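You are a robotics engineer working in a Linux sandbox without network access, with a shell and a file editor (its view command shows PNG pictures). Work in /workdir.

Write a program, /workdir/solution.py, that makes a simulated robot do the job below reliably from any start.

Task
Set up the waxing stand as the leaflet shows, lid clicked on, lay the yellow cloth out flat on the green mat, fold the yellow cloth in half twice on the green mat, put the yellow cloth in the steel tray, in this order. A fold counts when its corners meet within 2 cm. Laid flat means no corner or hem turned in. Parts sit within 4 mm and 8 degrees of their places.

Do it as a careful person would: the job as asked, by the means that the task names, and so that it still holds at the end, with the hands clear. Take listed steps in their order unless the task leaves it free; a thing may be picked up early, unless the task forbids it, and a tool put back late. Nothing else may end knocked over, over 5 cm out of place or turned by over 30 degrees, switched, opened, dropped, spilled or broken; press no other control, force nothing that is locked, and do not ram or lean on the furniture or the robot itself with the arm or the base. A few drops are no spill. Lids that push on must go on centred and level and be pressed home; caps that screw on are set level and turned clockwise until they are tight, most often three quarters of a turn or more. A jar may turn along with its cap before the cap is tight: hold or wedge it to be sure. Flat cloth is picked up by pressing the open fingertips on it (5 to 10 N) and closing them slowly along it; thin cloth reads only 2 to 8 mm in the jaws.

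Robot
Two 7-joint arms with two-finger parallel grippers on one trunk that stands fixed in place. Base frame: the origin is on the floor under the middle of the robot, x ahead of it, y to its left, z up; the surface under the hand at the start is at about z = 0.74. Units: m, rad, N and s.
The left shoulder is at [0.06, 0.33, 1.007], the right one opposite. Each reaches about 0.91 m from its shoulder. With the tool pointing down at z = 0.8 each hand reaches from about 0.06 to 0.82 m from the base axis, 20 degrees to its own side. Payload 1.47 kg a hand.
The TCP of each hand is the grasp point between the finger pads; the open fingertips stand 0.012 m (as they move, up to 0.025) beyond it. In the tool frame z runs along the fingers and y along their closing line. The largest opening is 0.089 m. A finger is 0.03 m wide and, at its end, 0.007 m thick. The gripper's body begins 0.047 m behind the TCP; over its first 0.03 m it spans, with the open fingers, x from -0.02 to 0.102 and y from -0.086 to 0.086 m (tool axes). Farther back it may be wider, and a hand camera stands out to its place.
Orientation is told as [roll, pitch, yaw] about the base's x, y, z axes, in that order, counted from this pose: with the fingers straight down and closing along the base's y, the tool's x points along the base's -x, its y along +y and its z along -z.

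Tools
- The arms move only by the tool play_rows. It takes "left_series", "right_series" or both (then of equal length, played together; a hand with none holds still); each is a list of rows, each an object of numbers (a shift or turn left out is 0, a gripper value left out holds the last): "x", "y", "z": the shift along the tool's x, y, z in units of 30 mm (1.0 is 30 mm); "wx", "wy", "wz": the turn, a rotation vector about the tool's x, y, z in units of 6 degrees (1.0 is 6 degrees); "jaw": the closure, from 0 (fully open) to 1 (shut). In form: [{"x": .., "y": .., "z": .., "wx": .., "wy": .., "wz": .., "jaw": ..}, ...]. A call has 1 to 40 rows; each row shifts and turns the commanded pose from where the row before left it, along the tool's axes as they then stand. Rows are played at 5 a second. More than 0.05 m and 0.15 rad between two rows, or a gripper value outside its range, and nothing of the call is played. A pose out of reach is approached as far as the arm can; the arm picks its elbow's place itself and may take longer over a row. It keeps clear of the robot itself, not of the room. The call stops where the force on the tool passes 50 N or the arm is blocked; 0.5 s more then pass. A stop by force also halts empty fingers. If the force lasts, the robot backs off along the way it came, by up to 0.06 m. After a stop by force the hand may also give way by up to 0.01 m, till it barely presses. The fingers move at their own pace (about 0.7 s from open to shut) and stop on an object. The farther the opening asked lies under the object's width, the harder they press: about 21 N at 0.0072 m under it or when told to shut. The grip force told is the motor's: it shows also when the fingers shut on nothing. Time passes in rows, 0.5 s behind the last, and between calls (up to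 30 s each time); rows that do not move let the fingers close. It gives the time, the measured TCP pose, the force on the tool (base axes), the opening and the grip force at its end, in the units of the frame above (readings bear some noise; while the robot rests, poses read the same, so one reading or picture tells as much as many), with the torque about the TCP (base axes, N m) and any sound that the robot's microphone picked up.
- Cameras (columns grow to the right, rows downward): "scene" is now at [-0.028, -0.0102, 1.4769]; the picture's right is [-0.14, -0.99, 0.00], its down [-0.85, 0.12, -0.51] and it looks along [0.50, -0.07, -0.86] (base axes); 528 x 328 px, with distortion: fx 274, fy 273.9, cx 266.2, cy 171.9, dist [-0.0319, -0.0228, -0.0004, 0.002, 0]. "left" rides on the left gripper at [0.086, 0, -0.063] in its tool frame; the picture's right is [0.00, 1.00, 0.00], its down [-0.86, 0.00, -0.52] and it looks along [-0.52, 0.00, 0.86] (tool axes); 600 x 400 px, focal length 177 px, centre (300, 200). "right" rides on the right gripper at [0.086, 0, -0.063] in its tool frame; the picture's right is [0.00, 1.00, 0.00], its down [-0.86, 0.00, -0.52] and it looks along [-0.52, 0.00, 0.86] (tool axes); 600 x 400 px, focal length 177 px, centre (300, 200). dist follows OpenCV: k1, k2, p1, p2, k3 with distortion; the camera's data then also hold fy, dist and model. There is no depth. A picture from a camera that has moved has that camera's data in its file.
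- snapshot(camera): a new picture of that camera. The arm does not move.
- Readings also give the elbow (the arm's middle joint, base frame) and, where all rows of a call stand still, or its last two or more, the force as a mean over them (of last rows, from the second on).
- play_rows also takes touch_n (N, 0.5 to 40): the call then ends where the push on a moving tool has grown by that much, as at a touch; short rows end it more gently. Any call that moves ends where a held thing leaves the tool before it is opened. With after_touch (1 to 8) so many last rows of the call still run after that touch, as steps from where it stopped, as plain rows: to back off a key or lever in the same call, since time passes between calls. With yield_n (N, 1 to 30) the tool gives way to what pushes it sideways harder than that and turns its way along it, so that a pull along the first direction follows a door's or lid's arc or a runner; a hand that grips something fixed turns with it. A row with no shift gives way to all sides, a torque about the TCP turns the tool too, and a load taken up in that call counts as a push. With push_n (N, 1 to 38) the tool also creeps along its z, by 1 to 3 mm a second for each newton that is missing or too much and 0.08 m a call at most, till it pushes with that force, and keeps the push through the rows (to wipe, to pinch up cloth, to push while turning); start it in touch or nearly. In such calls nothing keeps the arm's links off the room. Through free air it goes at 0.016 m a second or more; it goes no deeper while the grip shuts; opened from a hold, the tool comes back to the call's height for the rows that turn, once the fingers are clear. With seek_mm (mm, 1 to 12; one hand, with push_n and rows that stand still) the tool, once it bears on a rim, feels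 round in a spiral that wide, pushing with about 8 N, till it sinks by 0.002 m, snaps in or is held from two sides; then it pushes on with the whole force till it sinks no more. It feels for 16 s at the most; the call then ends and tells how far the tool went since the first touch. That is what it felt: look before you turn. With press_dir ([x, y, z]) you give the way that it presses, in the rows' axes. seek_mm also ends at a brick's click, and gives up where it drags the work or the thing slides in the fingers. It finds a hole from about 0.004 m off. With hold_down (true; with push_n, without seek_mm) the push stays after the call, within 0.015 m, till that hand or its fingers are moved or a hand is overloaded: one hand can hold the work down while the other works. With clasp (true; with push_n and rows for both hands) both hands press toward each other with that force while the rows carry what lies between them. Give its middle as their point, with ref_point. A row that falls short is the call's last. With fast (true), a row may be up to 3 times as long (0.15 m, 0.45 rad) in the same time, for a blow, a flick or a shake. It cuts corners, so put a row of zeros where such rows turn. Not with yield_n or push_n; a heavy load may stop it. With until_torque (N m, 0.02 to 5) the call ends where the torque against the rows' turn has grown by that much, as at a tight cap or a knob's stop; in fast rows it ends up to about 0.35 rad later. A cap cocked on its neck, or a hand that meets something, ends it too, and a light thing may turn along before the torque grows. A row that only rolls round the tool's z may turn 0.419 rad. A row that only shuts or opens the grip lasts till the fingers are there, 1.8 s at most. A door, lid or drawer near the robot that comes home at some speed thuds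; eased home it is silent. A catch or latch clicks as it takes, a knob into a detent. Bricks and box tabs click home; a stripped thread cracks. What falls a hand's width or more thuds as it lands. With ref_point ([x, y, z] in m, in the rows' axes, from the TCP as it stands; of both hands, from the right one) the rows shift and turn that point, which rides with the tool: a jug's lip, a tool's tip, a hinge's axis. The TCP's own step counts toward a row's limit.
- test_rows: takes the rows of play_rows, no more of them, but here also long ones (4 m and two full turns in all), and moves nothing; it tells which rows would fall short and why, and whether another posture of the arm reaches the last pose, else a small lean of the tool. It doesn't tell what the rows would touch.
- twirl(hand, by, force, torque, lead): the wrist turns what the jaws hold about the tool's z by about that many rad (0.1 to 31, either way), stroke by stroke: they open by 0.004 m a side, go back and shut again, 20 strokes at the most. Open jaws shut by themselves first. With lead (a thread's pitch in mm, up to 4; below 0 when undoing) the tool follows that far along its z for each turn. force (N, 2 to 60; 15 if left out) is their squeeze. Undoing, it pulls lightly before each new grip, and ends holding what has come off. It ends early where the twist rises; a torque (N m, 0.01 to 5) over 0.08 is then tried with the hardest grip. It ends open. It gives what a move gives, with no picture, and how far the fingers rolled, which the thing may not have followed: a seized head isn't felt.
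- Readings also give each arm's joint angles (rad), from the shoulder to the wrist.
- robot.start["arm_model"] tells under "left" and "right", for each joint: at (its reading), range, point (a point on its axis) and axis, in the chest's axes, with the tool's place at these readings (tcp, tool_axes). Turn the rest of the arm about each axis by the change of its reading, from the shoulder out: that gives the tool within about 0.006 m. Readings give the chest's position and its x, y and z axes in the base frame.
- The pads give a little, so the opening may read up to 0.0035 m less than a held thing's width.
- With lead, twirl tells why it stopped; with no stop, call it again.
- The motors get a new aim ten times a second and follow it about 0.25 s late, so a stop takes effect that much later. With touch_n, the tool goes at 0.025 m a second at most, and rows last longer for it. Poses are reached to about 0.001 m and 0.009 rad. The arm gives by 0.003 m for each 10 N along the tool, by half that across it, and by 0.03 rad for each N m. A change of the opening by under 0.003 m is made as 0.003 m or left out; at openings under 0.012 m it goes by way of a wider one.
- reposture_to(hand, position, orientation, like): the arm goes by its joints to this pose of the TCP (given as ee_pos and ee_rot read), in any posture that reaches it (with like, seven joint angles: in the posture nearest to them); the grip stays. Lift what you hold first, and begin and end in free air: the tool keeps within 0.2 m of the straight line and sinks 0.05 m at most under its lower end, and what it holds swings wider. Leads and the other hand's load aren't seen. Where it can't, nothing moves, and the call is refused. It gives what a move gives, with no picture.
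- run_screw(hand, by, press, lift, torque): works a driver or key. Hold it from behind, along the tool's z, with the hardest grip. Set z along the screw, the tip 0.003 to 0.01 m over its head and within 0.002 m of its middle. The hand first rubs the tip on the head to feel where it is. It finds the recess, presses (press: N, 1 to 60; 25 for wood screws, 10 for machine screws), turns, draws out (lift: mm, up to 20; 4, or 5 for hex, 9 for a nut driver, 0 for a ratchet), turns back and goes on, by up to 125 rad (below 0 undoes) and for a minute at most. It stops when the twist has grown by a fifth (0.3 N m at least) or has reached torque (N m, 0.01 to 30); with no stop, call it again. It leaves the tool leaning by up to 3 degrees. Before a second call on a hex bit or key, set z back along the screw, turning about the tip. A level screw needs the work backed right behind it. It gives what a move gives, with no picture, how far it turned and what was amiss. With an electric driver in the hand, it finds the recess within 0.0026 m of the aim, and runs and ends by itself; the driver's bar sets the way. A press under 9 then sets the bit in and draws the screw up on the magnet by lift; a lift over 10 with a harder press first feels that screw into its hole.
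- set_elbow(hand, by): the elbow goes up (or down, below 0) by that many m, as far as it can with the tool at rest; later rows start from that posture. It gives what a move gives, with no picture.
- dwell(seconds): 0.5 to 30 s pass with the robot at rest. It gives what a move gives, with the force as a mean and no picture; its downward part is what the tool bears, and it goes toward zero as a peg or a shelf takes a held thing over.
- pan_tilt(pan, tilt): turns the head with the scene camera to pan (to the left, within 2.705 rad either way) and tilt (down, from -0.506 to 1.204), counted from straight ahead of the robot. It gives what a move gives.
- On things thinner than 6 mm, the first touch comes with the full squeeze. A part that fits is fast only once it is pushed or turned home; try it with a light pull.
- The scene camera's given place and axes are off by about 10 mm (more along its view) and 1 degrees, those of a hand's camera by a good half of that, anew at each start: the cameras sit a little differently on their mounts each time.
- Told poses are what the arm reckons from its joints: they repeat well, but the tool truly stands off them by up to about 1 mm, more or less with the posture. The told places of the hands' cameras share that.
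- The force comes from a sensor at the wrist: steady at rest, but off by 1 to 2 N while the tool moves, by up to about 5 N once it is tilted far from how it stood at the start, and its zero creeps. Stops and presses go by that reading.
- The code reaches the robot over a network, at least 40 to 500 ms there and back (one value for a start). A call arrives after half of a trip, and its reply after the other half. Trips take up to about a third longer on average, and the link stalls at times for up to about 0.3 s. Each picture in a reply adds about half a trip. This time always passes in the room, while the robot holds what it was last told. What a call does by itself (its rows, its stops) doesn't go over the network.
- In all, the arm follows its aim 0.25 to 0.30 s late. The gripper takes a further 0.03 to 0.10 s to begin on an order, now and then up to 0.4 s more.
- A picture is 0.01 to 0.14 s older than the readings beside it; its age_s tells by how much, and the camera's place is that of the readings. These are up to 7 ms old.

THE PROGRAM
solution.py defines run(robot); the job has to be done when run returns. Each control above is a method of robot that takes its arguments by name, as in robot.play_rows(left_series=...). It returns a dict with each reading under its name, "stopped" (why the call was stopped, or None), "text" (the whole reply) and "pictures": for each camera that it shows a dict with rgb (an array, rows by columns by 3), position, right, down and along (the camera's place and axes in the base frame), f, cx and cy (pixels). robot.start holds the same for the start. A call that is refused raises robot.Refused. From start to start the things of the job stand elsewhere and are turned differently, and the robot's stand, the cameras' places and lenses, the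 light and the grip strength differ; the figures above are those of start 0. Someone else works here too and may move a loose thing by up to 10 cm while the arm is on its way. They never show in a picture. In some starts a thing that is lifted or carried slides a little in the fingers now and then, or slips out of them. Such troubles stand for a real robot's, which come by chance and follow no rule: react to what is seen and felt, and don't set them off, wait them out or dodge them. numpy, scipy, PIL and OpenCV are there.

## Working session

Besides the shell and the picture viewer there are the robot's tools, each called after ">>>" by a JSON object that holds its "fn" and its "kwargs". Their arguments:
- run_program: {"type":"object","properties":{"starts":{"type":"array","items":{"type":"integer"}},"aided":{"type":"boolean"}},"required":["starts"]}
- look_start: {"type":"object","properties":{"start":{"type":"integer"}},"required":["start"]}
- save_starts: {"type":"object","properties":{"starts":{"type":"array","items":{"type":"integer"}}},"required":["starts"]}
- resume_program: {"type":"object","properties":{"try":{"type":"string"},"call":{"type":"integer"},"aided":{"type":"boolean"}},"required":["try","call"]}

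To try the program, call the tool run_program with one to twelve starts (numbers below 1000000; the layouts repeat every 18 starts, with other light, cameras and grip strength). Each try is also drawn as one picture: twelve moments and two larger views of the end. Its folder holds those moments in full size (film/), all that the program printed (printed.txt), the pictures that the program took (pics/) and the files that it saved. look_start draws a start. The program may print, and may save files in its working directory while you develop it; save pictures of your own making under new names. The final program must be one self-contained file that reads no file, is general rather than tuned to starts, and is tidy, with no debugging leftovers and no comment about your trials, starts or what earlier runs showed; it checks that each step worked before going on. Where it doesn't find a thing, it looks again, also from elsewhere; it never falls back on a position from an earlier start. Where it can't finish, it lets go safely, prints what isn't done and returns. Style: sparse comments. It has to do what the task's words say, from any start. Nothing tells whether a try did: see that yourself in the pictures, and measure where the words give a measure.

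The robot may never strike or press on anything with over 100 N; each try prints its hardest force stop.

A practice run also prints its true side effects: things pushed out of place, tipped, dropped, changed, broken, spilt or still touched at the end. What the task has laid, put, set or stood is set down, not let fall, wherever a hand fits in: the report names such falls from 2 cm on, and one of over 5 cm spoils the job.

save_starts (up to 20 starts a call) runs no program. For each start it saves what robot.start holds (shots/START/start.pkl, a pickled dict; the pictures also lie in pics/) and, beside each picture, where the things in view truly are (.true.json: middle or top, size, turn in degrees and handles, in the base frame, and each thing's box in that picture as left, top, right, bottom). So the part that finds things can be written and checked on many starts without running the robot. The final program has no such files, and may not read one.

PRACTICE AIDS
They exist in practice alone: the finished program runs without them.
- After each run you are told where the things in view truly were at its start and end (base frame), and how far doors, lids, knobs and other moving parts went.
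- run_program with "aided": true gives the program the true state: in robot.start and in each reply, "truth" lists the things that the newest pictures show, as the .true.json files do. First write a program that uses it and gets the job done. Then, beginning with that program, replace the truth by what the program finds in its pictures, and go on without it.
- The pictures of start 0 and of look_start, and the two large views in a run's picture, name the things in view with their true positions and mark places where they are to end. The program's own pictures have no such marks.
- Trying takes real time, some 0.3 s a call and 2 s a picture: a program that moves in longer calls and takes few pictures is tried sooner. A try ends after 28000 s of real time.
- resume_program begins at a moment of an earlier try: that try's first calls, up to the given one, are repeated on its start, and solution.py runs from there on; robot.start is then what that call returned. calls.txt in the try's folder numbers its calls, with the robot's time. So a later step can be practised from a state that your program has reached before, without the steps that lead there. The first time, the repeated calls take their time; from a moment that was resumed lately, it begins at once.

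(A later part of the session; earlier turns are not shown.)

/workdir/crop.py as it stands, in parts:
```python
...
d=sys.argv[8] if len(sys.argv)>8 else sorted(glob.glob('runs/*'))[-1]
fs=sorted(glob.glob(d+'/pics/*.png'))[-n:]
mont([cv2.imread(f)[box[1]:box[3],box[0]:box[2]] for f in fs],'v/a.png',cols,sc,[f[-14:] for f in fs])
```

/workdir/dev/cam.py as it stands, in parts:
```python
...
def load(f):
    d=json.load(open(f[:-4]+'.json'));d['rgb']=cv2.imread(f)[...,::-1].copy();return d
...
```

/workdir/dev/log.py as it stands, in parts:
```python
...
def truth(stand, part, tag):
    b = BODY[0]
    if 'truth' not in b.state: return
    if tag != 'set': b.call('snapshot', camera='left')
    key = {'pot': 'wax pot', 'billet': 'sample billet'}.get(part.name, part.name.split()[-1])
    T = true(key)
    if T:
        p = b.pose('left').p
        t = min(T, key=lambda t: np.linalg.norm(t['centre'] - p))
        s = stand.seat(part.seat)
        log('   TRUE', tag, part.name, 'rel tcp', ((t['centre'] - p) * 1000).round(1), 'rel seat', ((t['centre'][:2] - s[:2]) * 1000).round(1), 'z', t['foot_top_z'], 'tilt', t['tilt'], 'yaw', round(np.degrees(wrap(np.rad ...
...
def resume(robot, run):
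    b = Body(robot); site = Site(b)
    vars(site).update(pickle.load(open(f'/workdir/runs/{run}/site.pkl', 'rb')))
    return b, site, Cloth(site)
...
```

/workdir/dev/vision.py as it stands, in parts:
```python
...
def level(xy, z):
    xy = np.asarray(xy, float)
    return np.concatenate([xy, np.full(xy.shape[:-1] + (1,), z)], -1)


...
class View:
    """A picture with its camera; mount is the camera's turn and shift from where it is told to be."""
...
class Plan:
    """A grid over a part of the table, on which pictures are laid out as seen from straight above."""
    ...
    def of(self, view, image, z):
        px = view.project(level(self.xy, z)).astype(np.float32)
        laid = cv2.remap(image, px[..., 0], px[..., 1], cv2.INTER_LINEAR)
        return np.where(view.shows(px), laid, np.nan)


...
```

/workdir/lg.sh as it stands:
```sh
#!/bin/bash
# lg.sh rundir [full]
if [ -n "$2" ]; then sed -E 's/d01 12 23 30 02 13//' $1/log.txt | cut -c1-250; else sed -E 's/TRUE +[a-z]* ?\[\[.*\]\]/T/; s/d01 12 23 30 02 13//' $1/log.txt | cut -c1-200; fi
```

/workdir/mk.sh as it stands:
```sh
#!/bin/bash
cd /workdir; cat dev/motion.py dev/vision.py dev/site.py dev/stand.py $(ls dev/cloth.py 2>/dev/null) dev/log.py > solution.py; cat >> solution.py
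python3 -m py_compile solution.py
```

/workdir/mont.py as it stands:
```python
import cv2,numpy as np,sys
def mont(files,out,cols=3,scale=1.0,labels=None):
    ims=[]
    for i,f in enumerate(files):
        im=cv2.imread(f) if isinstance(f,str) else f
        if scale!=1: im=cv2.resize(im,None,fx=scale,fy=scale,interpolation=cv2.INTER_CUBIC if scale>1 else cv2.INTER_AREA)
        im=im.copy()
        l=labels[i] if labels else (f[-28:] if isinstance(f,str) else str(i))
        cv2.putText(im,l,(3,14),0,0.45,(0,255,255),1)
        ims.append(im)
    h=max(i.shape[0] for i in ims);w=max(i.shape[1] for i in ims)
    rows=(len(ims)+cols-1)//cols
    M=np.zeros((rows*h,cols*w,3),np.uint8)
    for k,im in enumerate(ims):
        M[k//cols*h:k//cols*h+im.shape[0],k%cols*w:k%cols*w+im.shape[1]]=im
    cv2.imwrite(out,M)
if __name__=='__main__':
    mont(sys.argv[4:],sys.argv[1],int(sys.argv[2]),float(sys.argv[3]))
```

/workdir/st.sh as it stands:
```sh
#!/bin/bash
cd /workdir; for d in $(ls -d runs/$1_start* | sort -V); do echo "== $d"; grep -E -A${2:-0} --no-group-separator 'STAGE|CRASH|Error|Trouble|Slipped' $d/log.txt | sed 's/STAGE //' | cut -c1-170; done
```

>>> {"fn": "run_program", "kwargs": {"starts": [1,3,4,6,8,9,10,11,13,15,17,2], "aided": true}}

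```text
start 1: the program ran to its end; ended at 289 s after 125 calls; force stops 0; side effects: none; picture: runs/057_start1/film.png
truly, at the start (base frame, m): wax pot middle [0.611, 0.297, 0.769], turned 100.0 degrees; felt dauber middle [0.787, 0.364, 0.777], turned -57.0 degrees; billet rest middle [0.67, 0.366, 0.767], turned 3.0 degrees; billet rest middle [0.548, 0.354, 0.767], turned 21.0 degrees; sample billet middle [0.752, 0.532, 0.752], turned 158.0 degrees; pot lid middle [0.632, 0.469, 0.748], turned 85.0 degrees; yellow cloth middle [0.579, -0.31, 0.763], its own corners [[0.543, -0.287, 0.745], [0.561, -0.412, 0.774], [0.59, -0.331, 0.774], [0.642, -0.185, 0.741]], 28% lying open; green mat top [0.585, 0.045, 0.743], turned -90.0 degrees; steel tray middle [0.551, -0.322, 0.752], turned -67.0 degrees
truly, at the end (base frame, m): wax pot middle [0.611, 0.297, 0.769], turned 100.0 degrees; felt dauber middle [0.787, 0.364, 0.777], turned -57.0 degrees; billet rest middle [0.67, 0.366, 0.767], turned 3.0 degrees; billet rest middle [0.548, 0.354, 0.767], turned 21.0 degrees; sample billet middle [0.752, 0.532, 0.752], turned 158.0 degrees; pot lid middle [0.632, 0.469, 0.748], turned 85.0 degrees; yellow cloth middle [0.552, 0.047, 0.75], its own corners [[0.413, 0.201, 0.75], [0.632, 0.165, 0.746], [0.629, -0.1, 0.744], [0.51, -0.053, 0.745]], 65% lying open; green mat top [0.585, 0.045, 0.743], turned -90.0 degrees; wax tray top [0.551, -0.322, 0.744], turned -67.0 degrees

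start 3: the program ran to its end; ended at 365 s after 161 calls; force stops 0; side effects: none; picture: runs/057_start3/film.png
truly, at the start (base frame, m): wax pot middle [0.668, 0.324, 0.769], turned -151.0 degrees; felt dauber middle [0.482, 0.424, 0.777], turned -149.0 degrees; billet rest middle [0.518, 0.512, 0.767], turned -102.0 degrees; billet rest middle [0.57, 0.411, 0.767], turned -175.0 degrees; sample billet middle [0.655, 0.567, 0.752], turned -101.0 degrees; pot lid middle [0.642, 0.42, 0.748], turned -179.0 degrees; yellow cloth middle [0.484, -0.259, 0.763], its own corners [[0.457, -0.226, 0.745], [0.436, -0.351, 0.774], [0.489, -0.282, 0.774], [0.582, -0.158, 0.741]], 28% lying open; green mat top [0.485, 0.095, 0.743], turned -90.0 degrees; wax tray top [0.454, -0.261, 0.744], turned -84.0 degrees; steel tray middle [0.454, -0.261, 0.752], turned -84.0 degrees; leaflet middle [0.832, 0.356, 0.873], turned -86.0 degrees
truly, at the end (base frame, m): wax pot middle [0.668, 0.324, 0.769], turned -151.0 degrees; felt dauber middle [0.482, 0.424, 0.777], turned -149.0 degrees; billet rest middle [0.518, 0.512, 0.767], turned -102.0 degrees; billet rest middle [0.57, 0.411, 0.767], turned -175.0 degrees; sample billet middle [0.655, 0.567, 0.752], turned -101.0 degrees; pot lid middle [0.642, 0.42, 0.748], turned -179.0 degrees; yellow cloth middle [0.333, 0.064, 0.751], its own corners [[0.488, 0.11, 0.761], [0.355, -0.014, 0.753], [0.412, 0.022, 0.744], [0.262, 0.229, 0.736]], 35% lying open; green mat top [0.485, 0.095, 0.743], turned -90.0 degrees; wax tray top [0.455, -0.261, 0.744], turned -84.0 degrees; steel tray middle [0.455, -0.261, 0.752], turned -84.0 degrees; leaflet middle [0.832, 0.356, 0.873], turned -86.0 degrees

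start 4: the program ran to its end; ended at 337 s after 196 calls; force stops 0; side effects: none; picture: runs/057_start4/film.png
truly, at the start (base frame, m): wax pot middle [0.55, 0.23, 0.769], turned -114.0 degrees; felt dauber middle [0.403, 0.469, 0.777], turned 83.0 degrees; billet rest middle [0.614, 0.436, 0.767], turned 129.0 degrees; billet rest middle [0.428, 0.322, 0.767], turned 110.0 degrees; sample billet middle [0.57, 0.336, 0.752], turned -4.0 degrees; pot lid middle [0.431, 0.243, 0.748], turned -30.0 degrees; yellow cloth middle [0.407, -0.399, 0.763], its own corners [[0.386, -0.362, 0.745], [0.343, -0.481, 0.774], [0.407, -0.423, 0.774], [0.521, -0.317, 0.741]], 28% lying open; green mat top [0.435, -0.055, 0.743], turned -90.0 degrees; steel tray middle [0.377, -0.396, 0.752], turned -95.0 degrees; leaflet middle [0.807, 0.193, 0.873], turned -91.0 degrees
truly, at the end (base frame, m): wax pot middle [0.55, 0.23, 0.769], turned -114.0 degrees; felt dauber middle [0.403, 0.469, 0.777], turned 83.0 degrees; billet rest middle [0.428, 0.322, 0.767], turned 110.0 degrees; sample billet middle [0.57, 0.336, 0.752], turned -4.0 degrees; pot lid middle [0.431, 0.243, 0.748], turned -30.0 degrees; yellow cloth middle [0.521, -0.063, 0.755], its own corners [[0.511, -0.125, 0.745], [0.443, -0.119, 0.75], [0.374, -0.054, 0.748], [0.614, 0.065, 0.78]], 33% lying open; green mat top [0.435, -0.055, 0.743], turned -90.0 degrees; wax tray top [0.377, -0.396, 0.744], turned -95.0 degrees; steel tray middle [0.377, -0.396, 0.752], turned -95.0 degrees; leaflet middle [0.807, 0.193, 0.873], turned -91.0 degrees

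start 6: the program ran to its end; ended at 373 s after 182 calls; force stops 1, the hardest at 50 N; side effects: none; picture: runs/057_start6/film.png
truly, at the start (base frame, m): wax pot middle [0.514, 0.243, 0.769], turned 152.0 degrees; felt dauber middle [0.409, 0.48, 0.777], turned 164.0 degrees; billet rest middle [0.532, 0.176, 0.767], turned -77.0 degrees; billet rest middle [0.621, 0.212, 0.767], turned -132.0 degrees; sample billet middle [0.519, 0.385, 0.752], turned 12.0 degrees; pot lid middle [0.414, 0.307, 0.748], turned -92.0 degrees; yellow cloth middle [0.5, -0.439, 0.763], its own corners [[0.485, -0.398, 0.745], [0.424, -0.509, 0.774], [0.496, -0.462, 0.774], [0.626, -0.377, 0.741]], 28% lying open; green mat top [0.435, -0.055, 0.743], turned -90.0 degrees; wax tray top [0.471, -0.431, 0.744], turned -104.0 degrees; steel tray middle [0.471, -0.431, 0.752], turned -104.0 degrees; leaflet middle [0.794, 0.258, 0.873], turned -89.0 degrees
truly, at the end (base frame, m): wax pot middle [0.514, 0.243, 0.769], turned 152.0 degrees; felt dauber middle [0.409, 0.48, 0.777], turned 164.0 degrees; billet rest middle [0.532, 0.176, 0.767], turned -77.0 degrees; billet rest middle [0.621, 0.212, 0.767], turned -132.0 degrees; sample billet middle [0.519, 0.385, 0.752], turned 12.0 degrees; pot lid middle [0.414, 0.307, 0.748], turned -92.0 degrees; yellow cloth middle [0.473, -0.428, 0.749], its own corners [[0.412, -0.346, 0.752], [0.423, -0.33, 0.746], [0.419, -0.329, 0.746], [0.42, -0.355, 0.744]], 26% lying open; green mat top [0.435, -0.055, 0.743], turned -90.0 degrees; wax tray top [0.471, -0.431, 0.744], turned -104.0 degrees; steel tray middle [0.471, -0.431, 0.752], turned -104.0 degrees

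start 8: the program ran to its end; ended at 397 s after 179 calls; force stops 0; side effects: none; picture: runs/057_start8/film.png
truly, at the start (base frame, m): wax pot middle [0.471, 0.232, 0.769], turned -89.0 degrees; felt dauber middle [0.387, 0.569, 0.777], turned -8.0 degrees; billet rest middle [0.611, 0.266, 0.767], turned -148.0 degrees; billet rest middle [0.477, 0.403, 0.767], turned 87.0 degrees; sample billet middle [0.57, 0.505, 0.752], turned 125.0 degrees; pot lid middle [0.507, 0.325, 0.748], turned -149.0 degrees; yellow cloth middle [0.564, -0.359, 0.763], its own corners [[0.53, -0.333, 0.745], [0.536, -0.46, 0.774], [0.573, -0.382, 0.775], [0.639, -0.241, 0.741]], 28% lying open; green mat top [0.485, -0.005, 0.743], turned -90.0 degrees; wax tray top [0.535, -0.368, 0.744], turned -72.0 degrees; steel tray middle [0.535, -0.368, 0.752], turned -72.0 degrees
truly, at the end (base frame, m): wax pot middle [0.471, 0.232, 0.769], turned -89.0 degrees; felt dauber middle [0.387, 0.569, 0.777], turned -8.0 degrees; billet rest middle [0.611, 0.266, 0.767], turned -148.0 degrees; billet rest middle [0.477, 0.403, 0.767], turned 87.0 degrees; sample billet middle [0.57, 0.505, 0.752], turned 125.0 degrees; pot lid middle [0.507, 0.325, 0.748], turned -149.0 degrees; yellow cloth middle [0.53, -0.33, 0.758], its own corners [[0.418, -0.349, 0.753], [0.504, -0.204, 0.741], [0.538, -0.181, 0.745], [0.439, -0.323, 0.745]], 35% lying open; green mat top [0.485, -0.005, 0.743], turned -90.0 degrees; wax tray top [0.535, -0.368, 0.744], turned -72.0 degrees; steel tray middle [0.535, -0.368, 0.752], turned -72.0 degrees

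start 9: the program ran to its end; ended at 195 s after 101 calls; force stops 0; side effects: none; picture: runs/057_start9/film.png
truly, at the start (base frame, m): wax pot middle [0.485, 0.148, 0.769], turned -152.0 degrees; felt dauber middle [0.293, 0.392, 0.777], turned 164.0 degrees; billet rest middle [0.426, 0.244, 0.767], turned 126.0 degrees; billet rest middle [0.558, 0.216, 0.767], turned 167.0 degrees; sample billet middle [0.392, 0.393, 0.752], turned 78.0 degrees; pot lid middle [0.371, 0.15, 0.748], turned 165.0 degrees; yellow cloth middle [0.448, -0.466, 0.763], its own corners [[0.429, -0.427, 0.745], [0.38, -0.544, 0.774], [0.447, -0.49, 0.774], [0.566, -0.39, 0.741]], 28% lying open; green mat top [0.385, -0.105, 0.743], turned -90.0 degrees; leaflet middle [0.729, 0.172, 0.873], turned -80.0 degrees; steel tray middle [0.418, -0.461, 0.752], turned -98.0 degrees
truly, at the end (base frame, m): wax pot middle [0.485, 0.148, 0.769], turned -152.0 degrees; felt dauber middle [0.293, 0.392, 0.777], turned 164.0 degrees; billet rest middle [0.426, 0.244, 0.767], turned 126.0 degrees; billet rest middle [0.558, 0.216, 0.767], turned 167.0 degrees; sample billet middle [0.392, 0.393, 0.752], turned 78.0 degrees; pot lid middle [0.371, 0.15, 0.748], turned 165.0 degrees; yellow cloth middle [0.374, -0.107, 0.749], its own corners [[0.304, 0.039, 0.757], [0.485, 0.02, 0.743], [0.459, -0.232, 0.744], [0.31, -0.175, 0.744]], 67% lying open; green mat top [0.385, -0.105, 0.743], turned -90.0 degrees; wax tray top [0.418, -0.461, 0.744], turned -98.0 degrees

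start 10: the program ran to its end; ended at 284 s after 130 calls; force stops 0; side effects: none; picture: runs/057_start10/film.png
truly, at the start (base frame, m): wax pot middle [0.689, 0.415, 0.769], turned -100.0 degrees; felt dauber middle [0.52, 0.531, 0.777], turned 131.0 degrees; billet rest middle [0.529, 0.301, 0.767], turned -112.0 degrees; billet rest middle [0.659, 0.318, 0.767], turned -106.0 degrees; sample billet middle [0.657, 0.25, 0.752], turned 3.0 degrees; pot lid middle [0.588, 0.406, 0.748], turned 67.0 degrees; yellow cloth middle [0.496, -0.368, 0.763], its own corners [[0.472, -0.333, 0.745], [0.438, -0.454, 0.774], [0.498, -0.392, 0.774], [0.604, -0.28, 0.741]], 28% lying open; green mat top [0.535, -0.005, 0.743], turned -90.0 degrees; steel tray middle [0.466, -0.368, 0.752], turned -91.0 degrees
truly, at the end (base frame, m): wax pot middle [0.689, 0.415, 0.769], turned -100.0 degrees; felt dauber middle [0.52, 0.531, 0.777], turned 131.0 degrees; billet rest middle [0.529, 0.301, 0.767], turned -112.0 degrees; billet rest middle [0.659, 0.318, 0.767], turned -106.0 degrees; sample billet middle [0.657, 0.25, 0.752], turned 3.0 degrees; pot lid middle [0.588, 0.406, 0.748], turned 67.0 degrees; yellow cloth middle [0.621, 0.008, 0.753], its own corners [[0.681, 0.166, 0.744], [0.538, 0.011, 0.747], [0.535, -0.014, 0.758], [0.53, 0.0, 0.746]], 26% lying open; green mat top [0.535, -0.005, 0.743], turned -90.0 degrees; wax tray top [0.466, -0.368, 0.744], turned -91.0 degrees; steel tray middle [0.466, -0.368, 0.752], turned -91.0 degrees; leaflet middle [0.901, 0.297, 0.873], turned -87.0 degrees

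start 11: the program ran to its end; ended at 288 s after 126 calls; force stops 0; side effects: none; picture: runs/057_start11/film.png
truly, at the start (base frame, m): wax pot middle [0.614, 0.203, 0.769], turned -5.0 degrees; felt dauber middle [0.618, 0.379, 0.777], turned 164.0 degrees; billet rest middle [0.637, 0.287, 0.767], turned -31.0 degrees; billet rest middle [0.711, 0.268, 0.767], turned 129.0 degrees; sample billet middle [0.748, 0.431, 0.752], turned -36.0 degrees; pot lid middle [0.711, 0.193, 0.748], turned 0.0 degrees; yellow cloth middle [0.639, -0.41, 0.763], its own corners [[0.602, -0.388, 0.745], [0.623, -0.513, 0.774], [0.651, -0.431, 0.774], [0.699, -0.283, 0.741]], 28% lying open; green mat top [0.585, -0.055, 0.743], turned -90.0 degrees; steel tray middle [0.612, -0.422, 0.752], turned -66.0 degrees
truly, at the end (base frame, m): wax pot middle [0.614, 0.203, 0.769], turned -5.0 degrees; felt dauber middle [0.618, 0.379, 0.777], turned 164.0 degrees; billet rest middle [0.637, 0.287, 0.767], turned -31.0 degrees; billet rest middle [0.711, 0.268, 0.767], turned 129.0 degrees; sample billet middle [0.748, 0.431, 0.752], turned -36.0 degrees; pot lid middle [0.711, 0.193, 0.748], turned 0.0 degrees; yellow cloth middle [0.549, -0.047, 0.751], its own corners [[0.475, 0.089, 0.744], [0.645, 0.079, 0.744], [0.623, -0.199, 0.744], [0.508, -0.118, 0.744]], 51% lying open; green mat top [0.585, -0.055, 0.743], turned -90.0 degrees; wax tray top [0.612, -0.422, 0.744], turned -66.0 degrees

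start 13: the program ran to its end; ended at 244 s after 114 calls; force stops 0; side effects: none; picture: runs/057_start13/film.png
truly, at the start (base frame, m): wax pot middle [0.39, 0.065, 0.769], turned 144.0 degrees; felt dauber middle [0.352, 0.239, 0.777], turned 171.0 degrees; billet rest middle [0.474, 0.129, 0.767], turned 16.0 degrees; billet rest middle [0.513, 0.044, 0.767], turned 92.0 degrees; sample billet middle [0.462, 0.292, 0.752], turned -26.0 degrees; pot lid middle [0.39, 0.167, 0.748], turned 93.0 degrees; yellow cloth middle [0.413, -0.595, 0.763], its own corners [[0.402, -0.554, 0.745], [0.33, -0.658, 0.774], [0.407, -0.618, 0.774], [0.544, -0.546, 0.741]], 28% lying open; green mat top [0.385, -0.205, 0.743], turned -90.0 degrees; wax tray top [0.385, -0.585, 0.744], turned -110.0 degrees; steel tray middle [0.385, -0.585, 0.752], turned -110.0 degrees; leaflet middle [0.706, 0.082, 0.873], turned -84.0 degrees
truly, at the end (base frame, m): wax pot middle [0.39, 0.065, 0.769], turned 144.0 degrees; felt dauber middle [0.352, 0.239, 0.777], turned 171.0 degrees; billet rest middle [0.474, 0.129, 0.767], turned 16.0 degrees; billet rest middle [0.513, 0.044, 0.767], turned 92.0 degrees; sample billet middle [0.462, 0.292, 0.752], turned -26.0 degrees; pot lid middle [0.39, 0.167, 0.748], turned 93.0 degrees; yellow cloth middle [0.39, -0.203, 0.749], its own corners [[0.256, -0.051, 0.753], [0.463, -0.08, 0.744], [0.474, -0.323, 0.744], [0.335, -0.256, 0.745]], 58% lying open; green mat top [0.385, -0.205, 0.743], turned -90.0 degrees; wax tray top [0.385, -0.585, 0.744], turned -110.0 degrees; leaflet middle [0.706, 0.082, 0.873], turned -84.0 degrees

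start 15: the program ran to its end; ended at 244 s after 114 calls; force stops 0; side effects: none; picture: runs/057_start15/film.png
truly, at the start (base frame, m): wax pot middle [0.618, 0.297, 0.769], turned -79.0 degrees; felt dauber middle [0.806, 0.278, 0.777], turned -155.0 degrees; billet rest middle [0.751, 0.431, 0.767], turned -137.0 degrees; billet rest middle [0.618, 0.213, 0.767], turned -84.0 degrees; sample billet middle [0.627, 0.474, 0.752], turned 157.0 degrees; pot lid middle [0.714, 0.281, 0.748], turned 77.0 degrees; yellow cloth middle [0.678, -0.36, 0.763], its own corners [[0.659, -0.321, 0.745], [0.608, -0.437, 0.774], [0.676, -0.383, 0.774], [0.797, -0.286, 0.741]], 28% lying open; green mat top [0.635, -0.005, 0.743], turned -90.0 degrees; wax tray top [0.648, -0.355, 0.744], turned -99.0 degrees
truly, at the end (base frame, m): wax pot middle [0.618, 0.297, 0.769], turned -79.0 degrees; felt dauber middle [0.806, 0.278, 0.777], turned -155.0 degrees; billet rest middle [0.751, 0.431, 0.767], turned -137.0 degrees; billet rest middle [0.618, 0.213, 0.767], turned -84.0 degrees; sample billet middle [0.627, 0.474, 0.752], turned 157.0 degrees; pot lid middle [0.714, 0.281, 0.748], turned 77.0 degrees; yellow cloth middle [0.595, 0.01, 0.749], its own corners [[0.522, 0.157, 0.752], [0.694, 0.118, 0.743], [0.66, -0.151, 0.745], [0.547, -0.041, 0.744]], 56% lying open; green mat top [0.635, -0.005, 0.743], turned -90.0 degrees; wax tray top [0.648, -0.355, 0.744], turned -99.0 degrees

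start 17: the program ran to its end; ended at 440 s after 205 calls; force stops 0; side effects: none; picture: runs/057_start17/film.png
truly, at the start (base frame, m): wax pot middle [0.663, 0.2, 0.769], turned -87.0 degrees; felt dauber middle [0.683, 0.424, 0.777], turned 177.0 degrees; billet rest middle [0.796, 0.21, 0.767], turned 28.0 degrees; billet rest middle [0.88, 0.437, 0.767], turned -88.0 degrees; sample billet middle [0.722, 0.504, 0.752], turned 179.0 degrees; pot lid middle [0.678, 0.349, 0.748], turned 13.0 degrees; yellow cloth middle [0.692, -0.397, 0.763], its own corners [[0.659, -0.37, 0.745], [0.662, -0.496, 0.774], [0.7, -0.42, 0.775], [0.769, -0.28, 0.741]], 28% lying open; green mat top [0.685, -0.055, 0.743], turned -90.0 degrees; wax tray top [0.663, -0.405, 0.744], turned -74.0 degrees
truly, at the end (base frame, m): wax pot middle [0.663, 0.2, 0.769], turned -87.0 degrees; felt dauber middle [0.683, 0.424, 0.777], turned 177.0 degrees; billet rest middle [0.796, 0.21, 0.767], turned 28.0 degrees; billet rest middle [0.88, 0.437, 0.767], turned -88.0 degrees; sample billet middle [0.722, 0.504, 0.752], turned 179.0 degrees; pot lid middle [0.678, 0.349, 0.748], turned 13.0 degrees; yellow cloth middle [0.66, -0.402, 0.748], its own corners [[0.56, -0.353, 0.75], [0.567, -0.36, 0.745], [0.576, -0.361, 0.768], [0.572, -0.351, 0.752]], 26% lying open; green mat top [0.685, -0.055, 0.743], turned -90.0 degrees; wax tray top [0.663, -0.405, 0.744], turned -74.0 degrees; steel tray middle [0.663, -0.405, 0.752], turned -74.0 degrees

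start 2: the program ran to its end; ended at 219 s after 109 calls; force stops 0; side effects: none; picture: runs/057_start2/film.png
truly, at the start (base frame, m): wax pot middle [0.701, 0.365, 0.769], turned 83.0 degrees; felt dauber middle [0.529, 0.352, 0.777], turned 49.0 degrees; billet rest middle [0.607, 0.37, 0.767], turned 159.0 degrees; billet rest middle [0.496, 0.576, 0.767], turned -34.0 degrees; sample billet middle [0.61, 0.521, 0.752], turned -78.0 degrees; pot lid middle [0.716, 0.48, 0.748], turned 97.0 degrees; yellow cloth middle [0.589, -0.305, 0.763], its own corners [[0.555, -0.279, 0.745], [0.562, -0.406, 0.774], [0.598, -0.327, 0.775], [0.662, -0.186, 0.741]], 28% lying open; green mat top [0.535, 0.045, 0.743], turned -90.0 degrees; steel tray middle [0.56, -0.314, 0.752], turned -72.0 degrees
truly, at the end (base frame, m): wax pot middle [0.701, 0.365, 0.769], turned 83.0 degrees; felt dauber middle [0.529, 0.352, 0.777], turned 49.0 degrees; billet rest middle [0.607, 0.37, 0.767], turned 159.0 degrees; billet rest middle [0.496, 0.576, 0.767], turned -34.0 degrees; sample billet middle [0.61, 0.521, 0.752], turned -78.0 degrees; pot lid middle [0.716, 0.48, 0.748], turned 97.0 degrees; yellow cloth middle [0.512, 0.05, 0.748], its own corners [[0.387, 0.208, 0.751], [0.586, 0.166, 0.746], [0.577, -0.083, 0.744], [0.467, -0.07, 0.746]], 60% lying open; green mat top [0.535, 0.045, 0.743], turned -90.0 degrees; wax tray top [0.56, -0.314, 0.744], turned -72.0 degrees
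```

```bash
cd /workdir; ./st.sh 057
```

```text
== runs/057_start1
 223.4 #95 rough open 0.79 [310, 295, 213, 239, 402, 329] xy  z [8, 2, 9, 2]
 250.2 #108 spread missed open 0.76 [288, 261, 203, 239, 390, 296] xy  z [8, 0, 5, 1]
 271.8 #117 slipped the hands are in the way of each other
 288.2 #125 CRASH Traceback (most recent call last):
IndexError: list index out of range
== runs/057_start2
 166.8 #80 rough open 0.79 [309, 309, 202, 251, 415, 321] xy  z [7, 0, 0, 8]
 190.2 #94 spread missed open 0.75 [289, 273, 187, 252, 398, 291] xy  z [6, 0, 0, 10]
 204.9 #101 slipped the hands are in the way of each other
 218.5 #109 CRASH Traceback (most recent call last):
IndexError: list index out of range
== runs/057_start3
 209.8 #91 slipped the cloth slipped out of the fingers
 363.7 #161 rough open 0.35 [182, 68, 256, 257, 118, 261] xy  z [17, 9, 0, -8]
== runs/057_start4
 186.7 #110 open_up failed
 330.3 #192 open_up failed
== runs/057_start6
 182.3 #88 rough open 0.8 [302, 305, 223, 227, 407, 321] xy  z [0, 0, 4, 2]
 223.2 #111 spread open 0.99 [316, 313, 306, 305, 446, 431] xy  z [1, 1, 2, 20]
 256.3 #128 fold1 open 0.5 [6, 316, 26, 306, 316, 306] xy [0, 316, 16, 305, 316, 305] z [6, 0, 0, 21]
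 334.6 #161 fold2 open 0.25 [9, 8, 48, 40, 15, 45] xy [7, 8, 48, 40, 14, 45] z [6, 1, 1, -1]
 372.9 #182 tray open 0.26 [20, 4, 26, 14, 19, 25] xy [19, 4, 26, 12, 18, 25] z [8, 2, 2, 0]
== runs/057_start8
 191.3 #85 rough open 0.72 [293, 277, 217, 178, 360, 305] xy  z [2, 3, 1, 3]
 237.9 #110 spread open 0.98 [314, 315, 309, 306, 444, 435] xy  z [1, 2, 2, 15]
 277.1 #125 fold1 open 0.51 [8, 316, 18, 309, 316, 309] xy [1, 316, 11, 309, 316, 309] z [8, 0, 0, 15]
 356.7 #158 fold2 open 0.27 [90, 24, 80, 24, 104, 65] xy [90, 24, 80, 24, 104, 65] z [0, 0, 0, 0]
 396.1 #179 tray open 0.35 [169, 41, 173, 34, 207, 136] xy [169, 41, 173, 33, 206, 136] z [9, -3, 1, 1]
== runs/057_start9
 164.1 #83 rough open 0.69 [232, 262, 217, 206, 343, 301] xy  z [17, 0, 0, 2]
 179.4 #91 slipped the hands are in the way of each other
 194.8 #101 CRASH Traceback (most recent call last):
IndexError: list index out of range
== runs/057_start10
 191.2 #87 rough open 0.49 [160, 298, 203, 149, 299, 256] xy  z [4, 2, -13, 0]
 272.0 #125 open_up failed
== runs/057_start11
 242.7 #106 rough open 0.69 [227, 244, 219, 200, 350, 272] xy  z [0, 1, 3, 2]
 266.0 #116 slipped the hands are in the way of each other
 286.9 #126 CRASH Traceback (most recent call last):
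IndexError: list index out of range
== runs/057_start13
 188.6 #86 rough open 0.78 [297, 288, 255, 194, 405, 309] xy  z [7, 21, 3, 0]
 210.5 #99 spread missed open 0.75 [283, 245, 236, 195, 383, 284] xy  z [7, 0, 1, 0]
 227.8 #105 slipped the hands are in the way of each other
 243.4 #114 CRASH Traceback (most recent call last):
IndexError: list index out of range
== runs/057_start15
 207.2 #96 rough open 0.74 [249, 267, 233, 200, 375, 285] xy  z [4, 0, 1, 5]
 227.9 #106 slipped the hands are in the way of each other
 243.9 #114 CRASH Traceback (most recent call last):
IndexError: list index out of range
== runs/057_start17
 122.2 #54 slipped the cloth slipped out of the fingers
 250.8 #116 rough open 0.84 [279, 276, 305, 297, 400, 411] xy  z [14, -53, 16, 22]
 292.6 #138 spread open 0.96 [314, 309, 290, 296, 430, 424] xy  z [7, 1, 13, 0]
 328.6 #154 fold1 open 0.49 [2, 310, 17, 311, 312, 309] xy [2, 310, 1, 311, 312, 309] z [0, 1, 17, 0]
 400.5 #184 fold2 open 0.25 [9, 24, 17, 14, 18, 19] xy [6, 11, 8, 14, 10, 18] z [6, 0, 21, 6]
 439.2 #205 tray open 0.26 [11, 25, 19, 12, 25, 12] xy [10, 9, 11, 12, 18, 10] z [6, 1, 24, 8]
```

```bash
cd /workdir; cat > sv.py <<'E'
import sys,glob,cv2,re,json,numpy as np
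from mont import mont
# sv.py cols scale run:call ... ; the survey pair that ends with that call, laid flat
import importlib.util
src=open('dev/motion.py').read()+open('dev/vision.py').read()
exec(src)
def pic(f):
    j=json.load(open(f[:-4]+'.json')); j['rgb']=cv2.imread(f)[...,::-1]; return j
def flat(d,call,n=2):
    fs=sorted(glob.glob(d+'/pics/*.png'))
    calls=[l.split() for l in open(d+'/calls.txt')]
    k=sum(1 for c in calls if c[0].isdigit() and int(c[0])<=call and c[-1]=='snapshot')
    fs=[f for f in fs if not f.split('/')[-1].startswith('000')]
    return fs[k-n:k]
if __name__=='__main__':
    ims=[];names=[]
    for a in sys.argv[3:]:
        r,c=a.split(':'); d=glob.glob('runs/'+r.replace('_','_start'))[0]
        import pickle
        S=pickle.load(open((glob.glob(d+'/site.pkl') or ['runs/038_start0/site.pkl'])[0],'rb'))
        plan=Plan(S['mat'][:2]-0.22,S['mat'][:2]+0.22,0.001); tot=0;W=0
        for f in flat(d,int(c)):
            cam=f.split('_')[-1][:-4]; v=View(pic(f),S['mounts'].get(cam,np.zeros(6)))
            laid=np.stack([plan.of(v,np.ascontiguousarray(v.rgb[...,i]),0.745) for i in (2,1,0)],-1)
            w=(np.isfinite(laid[...,0])/np.linalg.norm(level(plan.xy,0.745)-v.position,axis=-1)**40)[...,None]
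            tot=tot+w*np.nan_to_num(laid);W=W+w
        im=(tot/np.maximum(W,1e-9))[::-1,::-1]; im=np.clip(im*220/np.percentile(im,97),0,255)
        ims.append(np.ascontiguousarray(im.astype(np.uint8)));names.append(a)
    mont(ims,'v/a.png',int(sys.argv[1]),float(sys.argv[2]),names)
E
head -3 runs/057_start1/calls.txt; ls runs/057_start1/pics | head -8;  cat runs/057_start1/pics/000_left.json | head -c 400; python3 sv.py 5 0.72 057_1:95 057_2:80 057_6:88 057_8:85 057_9:83 057_10:87 057_11:106 057_13:86 057_15:96 057_17:116
```

```text
1 1.6 s play_rows
2 9.2 s play_rows
3 10.7 s set_elbow
000_left.json
000_left.png
000_right.json
000_right.png
000_scene.json
000_scene.png
008_scene.json
008_scene.png
{"position": [0.2442, 0.6249, 1.0716], "right": [0.0002, 1.0, -0.0027], "down": [0.8544, 0.0013, 0.5196], "along": [0.5196, -0.0024, -0.8544], "f": 176.8, "cx": 300.0, "cy": 200.0, "age_s": 0.041}
```

View /workdir/v/a.png

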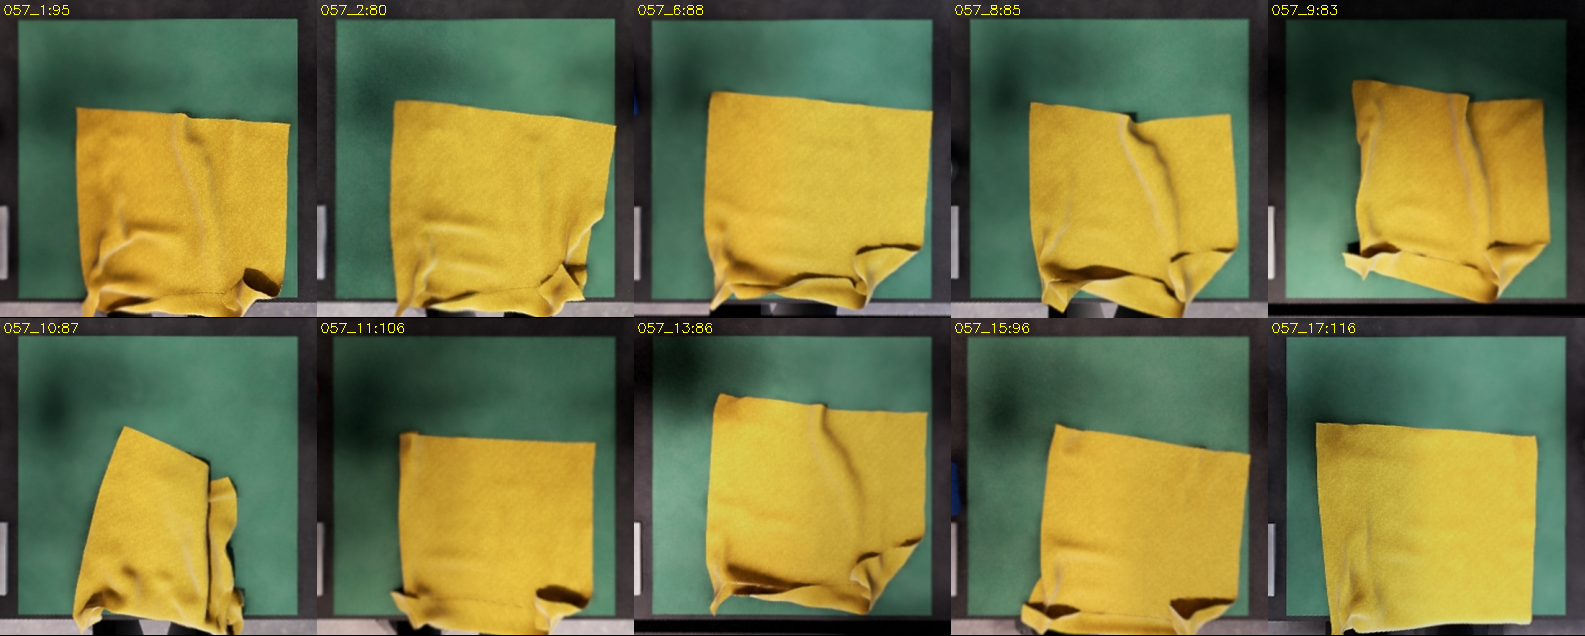

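```bash
cd /workdir; for s in 1 2 13; do echo == $s; ./lg.sh runs/057_start$s | sed -n '/STAGE rough/,/STAGE spread/p' | cut -c1-190; done; echo; ./lg.sh runs/057_start4 | grep -v imbal| cut -c1-200 | head -48
```

```text
== 1
 223.4 #95 STAGE rough open 0.79 [310, 295, 213, 239, 402, 329] xy  z [8, 2, 9, 2]
 233.1 #98   imbalance [ 0.7  -0.11] [np.float64(6.7), np.float64(6.7)]
 235.0 #99   imbalance [ 0.38 -0.27] [np.float64(8.2), np.float64(7.0)]
 236.8 #100   imbalance [-0.34 -0.26] [np.float64(6.5), np.float64(7.0)]
 238.6 #101   imbalance [0.2  0.19] [np.float64(6.4), np.float64(8.7)]
 241.8 #102 pinched [(array([0.6234, 0.1268, 0.7693]), array([ 0., -0.]), 0.0021), (array([ 0.6024, -0.1048,  0.769 ]), array([0.01, 0.  ]), 0.0008)]
 243.4 #103 lifted [0.0021, 0.0008]
 243.4 #103    T open 0.75 top 0.775  [285, 256, 192, 239, 379, 294]
 250.2 #108 survey 0.771 True
 250.2 #108    T open 0.76 top 0.775  [288, 261, 203, 239, 390, 296]
 250.2 #108 STAGE spread missed open 0.76 [288, 261, 203, 239, 390, 296] xy  z [8, 0, 5, 1]
== 2
 166.8 #80 STAGE rough open 0.79 [309, 309, 202, 251, 415, 321] xy  z [7, 0, 0, 8]
 177.6 #85   imbalance [ 0.35 -0.12] [np.float64(7.2), np.float64(7.6)]
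 179.0 #86   imbalance [ 0.34 -0.18] [np.float64(7.3), np.float64(7.3)]
 180.5 #87   imbalance [0.03 0.  ] [np.float64(7.1), np.float64(5.9)]
 183.2 #88 pinched [(array([0.5792, 0.1239, 0.7686]), array([ 0.01, -0.  ]), 0.0036), (array([ 0.5513, -0.1156,  0.7684]), array([ 0.  , -0.01]), 0.0)]
 184.4 #89 lifted [0.002, 0.0]
 184.4 #89    T open 0.74 top 0.777  [283, 270, 187, 251, 398, 283]
 190.2 #94 survey 0.765 True
 190.2 #94    T open 0.75 top 0.777  [289, 273, 187, 252, 398, 291]
 190.2 #94 STAGE spread missed open 0.75 [289, 273, 187, 252, 398, 291] xy  z [6, 0, 0, 10]
== 13
 188.6 #86 STAGE rough open 0.78 [297, 288, 255, 194, 405, 309] xy  z [7, 21, 3, 0]
 196.0 #89   imbalance [ 0.47 -1.  ] [np.float64(6.9), np.float64(5.3)]
 197.5 #90   imbalance [-0.57  0.28] [np.float64(6.9), np.float64(6.3)]
 198.9 #91   imbalance [-0.29  0.07] [np.float64(6.8), np.float64(6.6)]
 200.4 #92   imbalance [-0.11  0.13] [np.float64(7.0), np.float64(6.7)]
 203.1 #93 pinched [(array([ 0.4583, -0.1336,  0.7694]), array([0.01, 0.  ]), 0.002), (array([ 0.4378, -0.3613,  0.7681]), array([-0., -0.]), 0.0)]
 204.4 #94 lifted [0.002, 0.0]
 204.4 #94    T open 0.74 top 0.772  [275, 250, 234, 195, 385, 274]
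 210.5 #99 survey 0.766 True
 210.5 #99    T open 0.75 top 0.772  [283, 245, 236, 195, 383, 284]
 210.5 #99 STAGE spread missed open 0.75 [283, 245, 236, 195, 383, 284] xy  z [7, 0, 1, 0]

  13.0 #5 mat [ 0.4319 -0.0755 -0.0072]
  56.0 #27 CHECKPOINT calibrated
  56.0 #27 [ 0.4361 -0.0548 -0.0019] [0.7243 0.2008 0.0125]
  63.7 #34 heap [ 0.3781 -0.3968 -0.0848] [0.377, -0.396, 0.752] [ 0.5178 -0.322 ] [-0.7417 -0.6707] [ 0.4896 -0.3475] -0.002050854018561782 True
  79.4 #38 pinched [(array([ 0.4911, -0.348 ,  0.7908]), array([ 0., -0.]), 0.0021)]
  80.6 #39 lifted [0.0021]
  80.6 #39    T open 0.27 top 0.798  [130, 88, 153, 141, 68, 242]
  92.1 #45 trailed
  92.1 #45    T open 0.48 top 0.829  [146, 163, 210, 180, 66, 321]
  98.8 #47 tip [ 0.394  -0.0834] [ 0.166  -0.9861]
 100.9 #48    >> play_rows ['left hand out of reach, approached as far as the arm can: row 6 (row 6: the arm would meet the other arm; short by 0.023 m and 0.087 rad)']
 104.2 #50    >> play_rows ['left hand out of reach, approached as far as the arm can: row 3 (row 3: the arm would meet the other arm; short by 0.023 m and 0.035 rad)']
 106.8 #52    >> play_rows ['left hand out of reach, approached as far as the arm can: row 2 (row 2: the arm would meet the other arm; short by 0.017 m and 0.017 rad)']
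 108.6 #53    >> play_rows ["left hand out of reach, approached as far as the arm can: row 6 (row 6: the arm would meet the robot's body; short by 0.0 m and 0.0 rad)"]
 109.6 #54    >> play_rows ["left hand out of reach, approached as far as the arm can: row 2 (row 2: the arm would meet the robot's body; short by 0.0 m and 0.0 rad)"]
 110.4 #55    >> play_rows ["left hand out of reach, approached as far as the arm can: row 1 (row 1: the arm would meet the robot's body; short by 0.0 m and 0.0 rad)"]
 111.2 #56    >> play_rows ["left hand out of reach, approached as far as the arm can: row 1 (row 1: the arm would meet the robot's body; short by 0.0 m and 0.017 rad)"]
 120.3 #61 pinched [(array([ 0.4201, -0.1463,  0.8157]), array([-0.03,  0.  ]), 0.0)]
 121.5 #62 lifted [0.0]
 121.5 #62    T open 0.49 top 0.829  [146, 165, 206, 180, 63, 321]
 126.6 #66    >> play_rows ['left hand out of reach, approached as far as the arm can: row 2 (row 2: the arm would meet the other arm; short by 0.032 m and 0.0 rad)']
 127.5 #68 tip [ 0.394  -0.0837] [ 0.1595 -0.9872]
 130.1 #70    >> play_rows ['left hand out of reach, approached as far as the arm can: row 2 (row 2: the arm would meet the other arm; short by 0.026 m and 0.017 rad)']
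 133.0 #73    >> play_rows ['left hand out of reach, approached as far as the arm can: row 2 (row 2: the arm would meet the other arm; short by 0.03 m and 0.052 rad)']
 134.8 #75    >> play_rows ['left hand out of reach, approached as far as the arm can: row 1 (row 1: the arm would meet the other arm; short by 0.018 m and 0.017 rad)']
 151.2 #84 pinched [(array([ 0.4141, -0.1383,  0.7685]), array([-0.12, -0.01]), 0.0)]
 152.4 #85 lifted [0.0]
 152.4 #85    T open 0.49 top 0.829  [146, 165, 206, 181, 63, 321]
 158.3 #89    >> play_rows ['left hand out of reach, approached as far as the arm can: row 3 (row 3: the arm would meet the other arm; short by 0.021 m and 0.0 rad)']
 159.2 #91 tip [ 0.3925 -0.0841] [ 0.1668 -0.986 ]
 161.8 #93    >> play_rows ['left hand out of reach, approached as far as the arm can: row 2 (row 2: the arm would meet the other arm; short by 0.041 m and 0.07 rad)']
 164.7 #96    >> play_rows ['left hand out of reach, approached as far as the arm can: row 2 (row 2: the arm would meet the other arm; short by 0.03 m and 0.087 rad)']
 166.4 #98    >> play_rows ['left hand out of reach, approached as far as the arm can: row 1 (row 1: the arm would meet the other arm; short by 0.017 m and 0.017 rad)']
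 183.1 #107 pinched [(array([ 0.3733, -0.0958,  0.7689]), array([-0.15, -0.01]), 0.0)]
 184.3 #108 lifted [0.0]
 184.3 #108    T open 0.49 top 0.829  [148, 173, 206, 182, 67, 323]
 186.7 #110 STAGE open_up failed
 195.0 #112    >> play_rows ['the left forearm leant on something, up to 44 N', 'hardest press of base, trunk or arm so far: 42 N', 'stopped in row 26 (left hand): the arm was blocked (forearm on some
 195.9 #113    >> set_elbow ['the left forearm leant on something, up to 24 N', 'hardest press of base, trunk or arm so far: 42 N', 'stopped (left hand): the arm was blocked; the commanded pose is now
 199.7 #114    >> play_rows ['the left forearm leant on something, up to 6 N', 'hardest press of base, trunk or arm so far: 42 N']
 201.2 #115    >> play_rows ['the left forearm leant on something, up to 5 N', 'hardest press of base, trunk or arm so far: 42 N']
 202.4 #116    >> play_rows ['the left forearm leant on something, up to 5 N', 'hardest press of base, trunk or arm so far: 42 N']
 203.2 #117    >> set_elbow ['the left forearm leant on something, up to 29 N', 'hardest press of base, trunk or arm so far: 42 N', 'stopped (left hand): the arm was blocked; the commanded pose is now
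 205.2 #118    >> play_rows ['the left forearm leant on something, up to 53 N', 'hardest press of base, trunk or arm so far: 52 N', 'stopped in row 4 (left hand): the arm was blocked (forearm on somet
 207.0 #119    >> set_elbow ['hardest press of base, trunk or arm so far: 52 N']
 208.3 #120    >> pan_tilt ['hardest press of base, trunk or arm so far: 52 N']
 211.5 #122    >> play_rows ['hardest press of base, trunk or arm so far: 52 N']
 211.5 #123 heap [ 0.3781 -0.3968 -0.0848] [0.377, -0.396, 0.752] [ 0.3106 -0.1862] [0.9383 0.3459] [ 0.3462 -0.173 ] 0.11131073524592623 True
```

```bash
cd /workdir; for s in 1 2 13; do ./lg.sh runs/057_start$s 1 | sed -n '/rough/,/STAGE spread/p' | grep -E 'TRUE' | head -1 | cut -c1-130;  ./lg.sh runs/057_start$s 1 | grep -B1 'STAGE rough' | head -1 | cut -c1-130; done; for s in 6 8 9 13 17 1; do echo; ./lg.sh runs/057_start$s | grep -E 'tip|>>|trailed' | cut -c1-170 | head -8; done
```

```text
 243.4 #103    TRUE  [[0.347, 0.149, 0.752], [0.632, 0.135, 0.744], [0.614, -0.12, 0.747], [0.427, -0.076, 0.745]] open 0.75 top 0
 223.4 #95    TRUE  [[0.347, 0.149, 0.752], [0.657, 0.158, 0.746], [0.63, -0.136, 0.753], [0.426, -0.076, 0.746]] open 0.79 top 0.
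 184.4 #89    TRUE  [[0.306, 0.161, 0.75], [0.587, 0.132, 0.744], [0.569, -0.137, 0.744], [0.393, -0.074, 0.754]] open 0.74 top 0.
 166.8 #80    TRUE  [[0.307, 0.162, 0.751], [0.616, 0.156, 0.744], [0.579, -0.151, 0.744], [0.392, -0.074, 0.752]] open 0.79 top 0
 204.4 #94    TRUE  [[0.194, -0.097, 0.751], [0.467, -0.125, 0.744], [0.46, -0.375, 0.746], [0.244, -0.285, 0.744]] open 0.74 top 
 188.6 #86    TRUE  [[0.194, -0.098, 0.751], [0.491, -0.106, 0.765], [0.472, -0.393, 0.747], [0.241, -0.286, 0.744]] open 0.78 top

  97.0 #43 trailed
 103.4 #45 tip [ 0.5146 -0.0992] [-0.1896 -0.9819]
 115.3 #50    >> play_rows ['stopped in row 3 (left hand): the held thing left the tool; the commanded pose is now the measured one']
 120.2 #54 tip [ 0.5171 -0.0986] [-0.185  -0.9827]
 143.6 #66    >> play_rows ['stopped in row 1 (left hand): the force on the tool passed its limit at 50 N (the readings are from after the stop); the commanded pose is no
 148.1 #69 tip [ 0.3725 -0.0695] [ 0.9979 -0.0646]

 102.3 #44 trailed
 110.3 #47 tip [ 0.5734 -0.0705] [-0.4736 -0.8808]
 155.0 #68 tip [ 0.4257 -0.0082] [ 0.9657 -0.2596]

  90.1 #45 trailed
  96.4 #47 tip [ 0.5106 -0.1591] [-0.3803 -0.9249]
 130.7 #63 tip [ 0.3397 -0.1196] [ 1.     -0.0047]
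    log('heap', self.tray, true('steel tray')[0]['centre'], tip, inward, place, outside, seen.whole); show(seen, tip, place)

  96.0 #45 trailed
 102.3 #47 tip [ 0.4686 -0.2529] [-0.0997 -0.995 ]
 139.5 #63 tip [ 0.3294 -0.2213] [ 0.9972 -0.075 ]
    log('heap', self.tray, true('steel tray')[0]['centre'], tip, inward, place, outside, seen.whole); show(seen, tip, place)

  96.1 #45 trailed
 102.5 #47 tip [ 0.6277 -0.0985] [-0.0655 -0.9979]
 124.6 #55    >> play_rows ['stopped in row 9 (left hand): the held thing left the tool; the commanded pose is now the measured one']
 170.2 #77 trailed
 176.6 #79 tip [ 0.6332 -0.0982] [-0.3312 -0.9436]
 212.1 #96 tip [ 0.5947 -0.0178] [ 0.9777 -0.2098]
 287.6 #134    >> play_rows ['right hand out of reach, approached as far as the arm can: row 3 (row 3: the arm is stretched; short by 0.001 m and 0.0 rad)']

 118.2 #48 trailed
 124.9 #50 tip [0.4988 0.0149] [ 0.069  -0.9976]
 142.5 #57    >> play_rows ['stopped in row 3 (left hand): the held thing left the tool; the commanded pose is now the measured one']
 148.2 #61 tip [0.4938 0.0136] [ 0.0865 -0.9962]
 183.6 #77 tip [0.5034 0.0173] [ 0.9992 -0.0405]
    log('heap', self.tray, true('steel tray')[0]['centre'], tip, inward, place, outside, seen.whole); show(seen, tip, place)
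```

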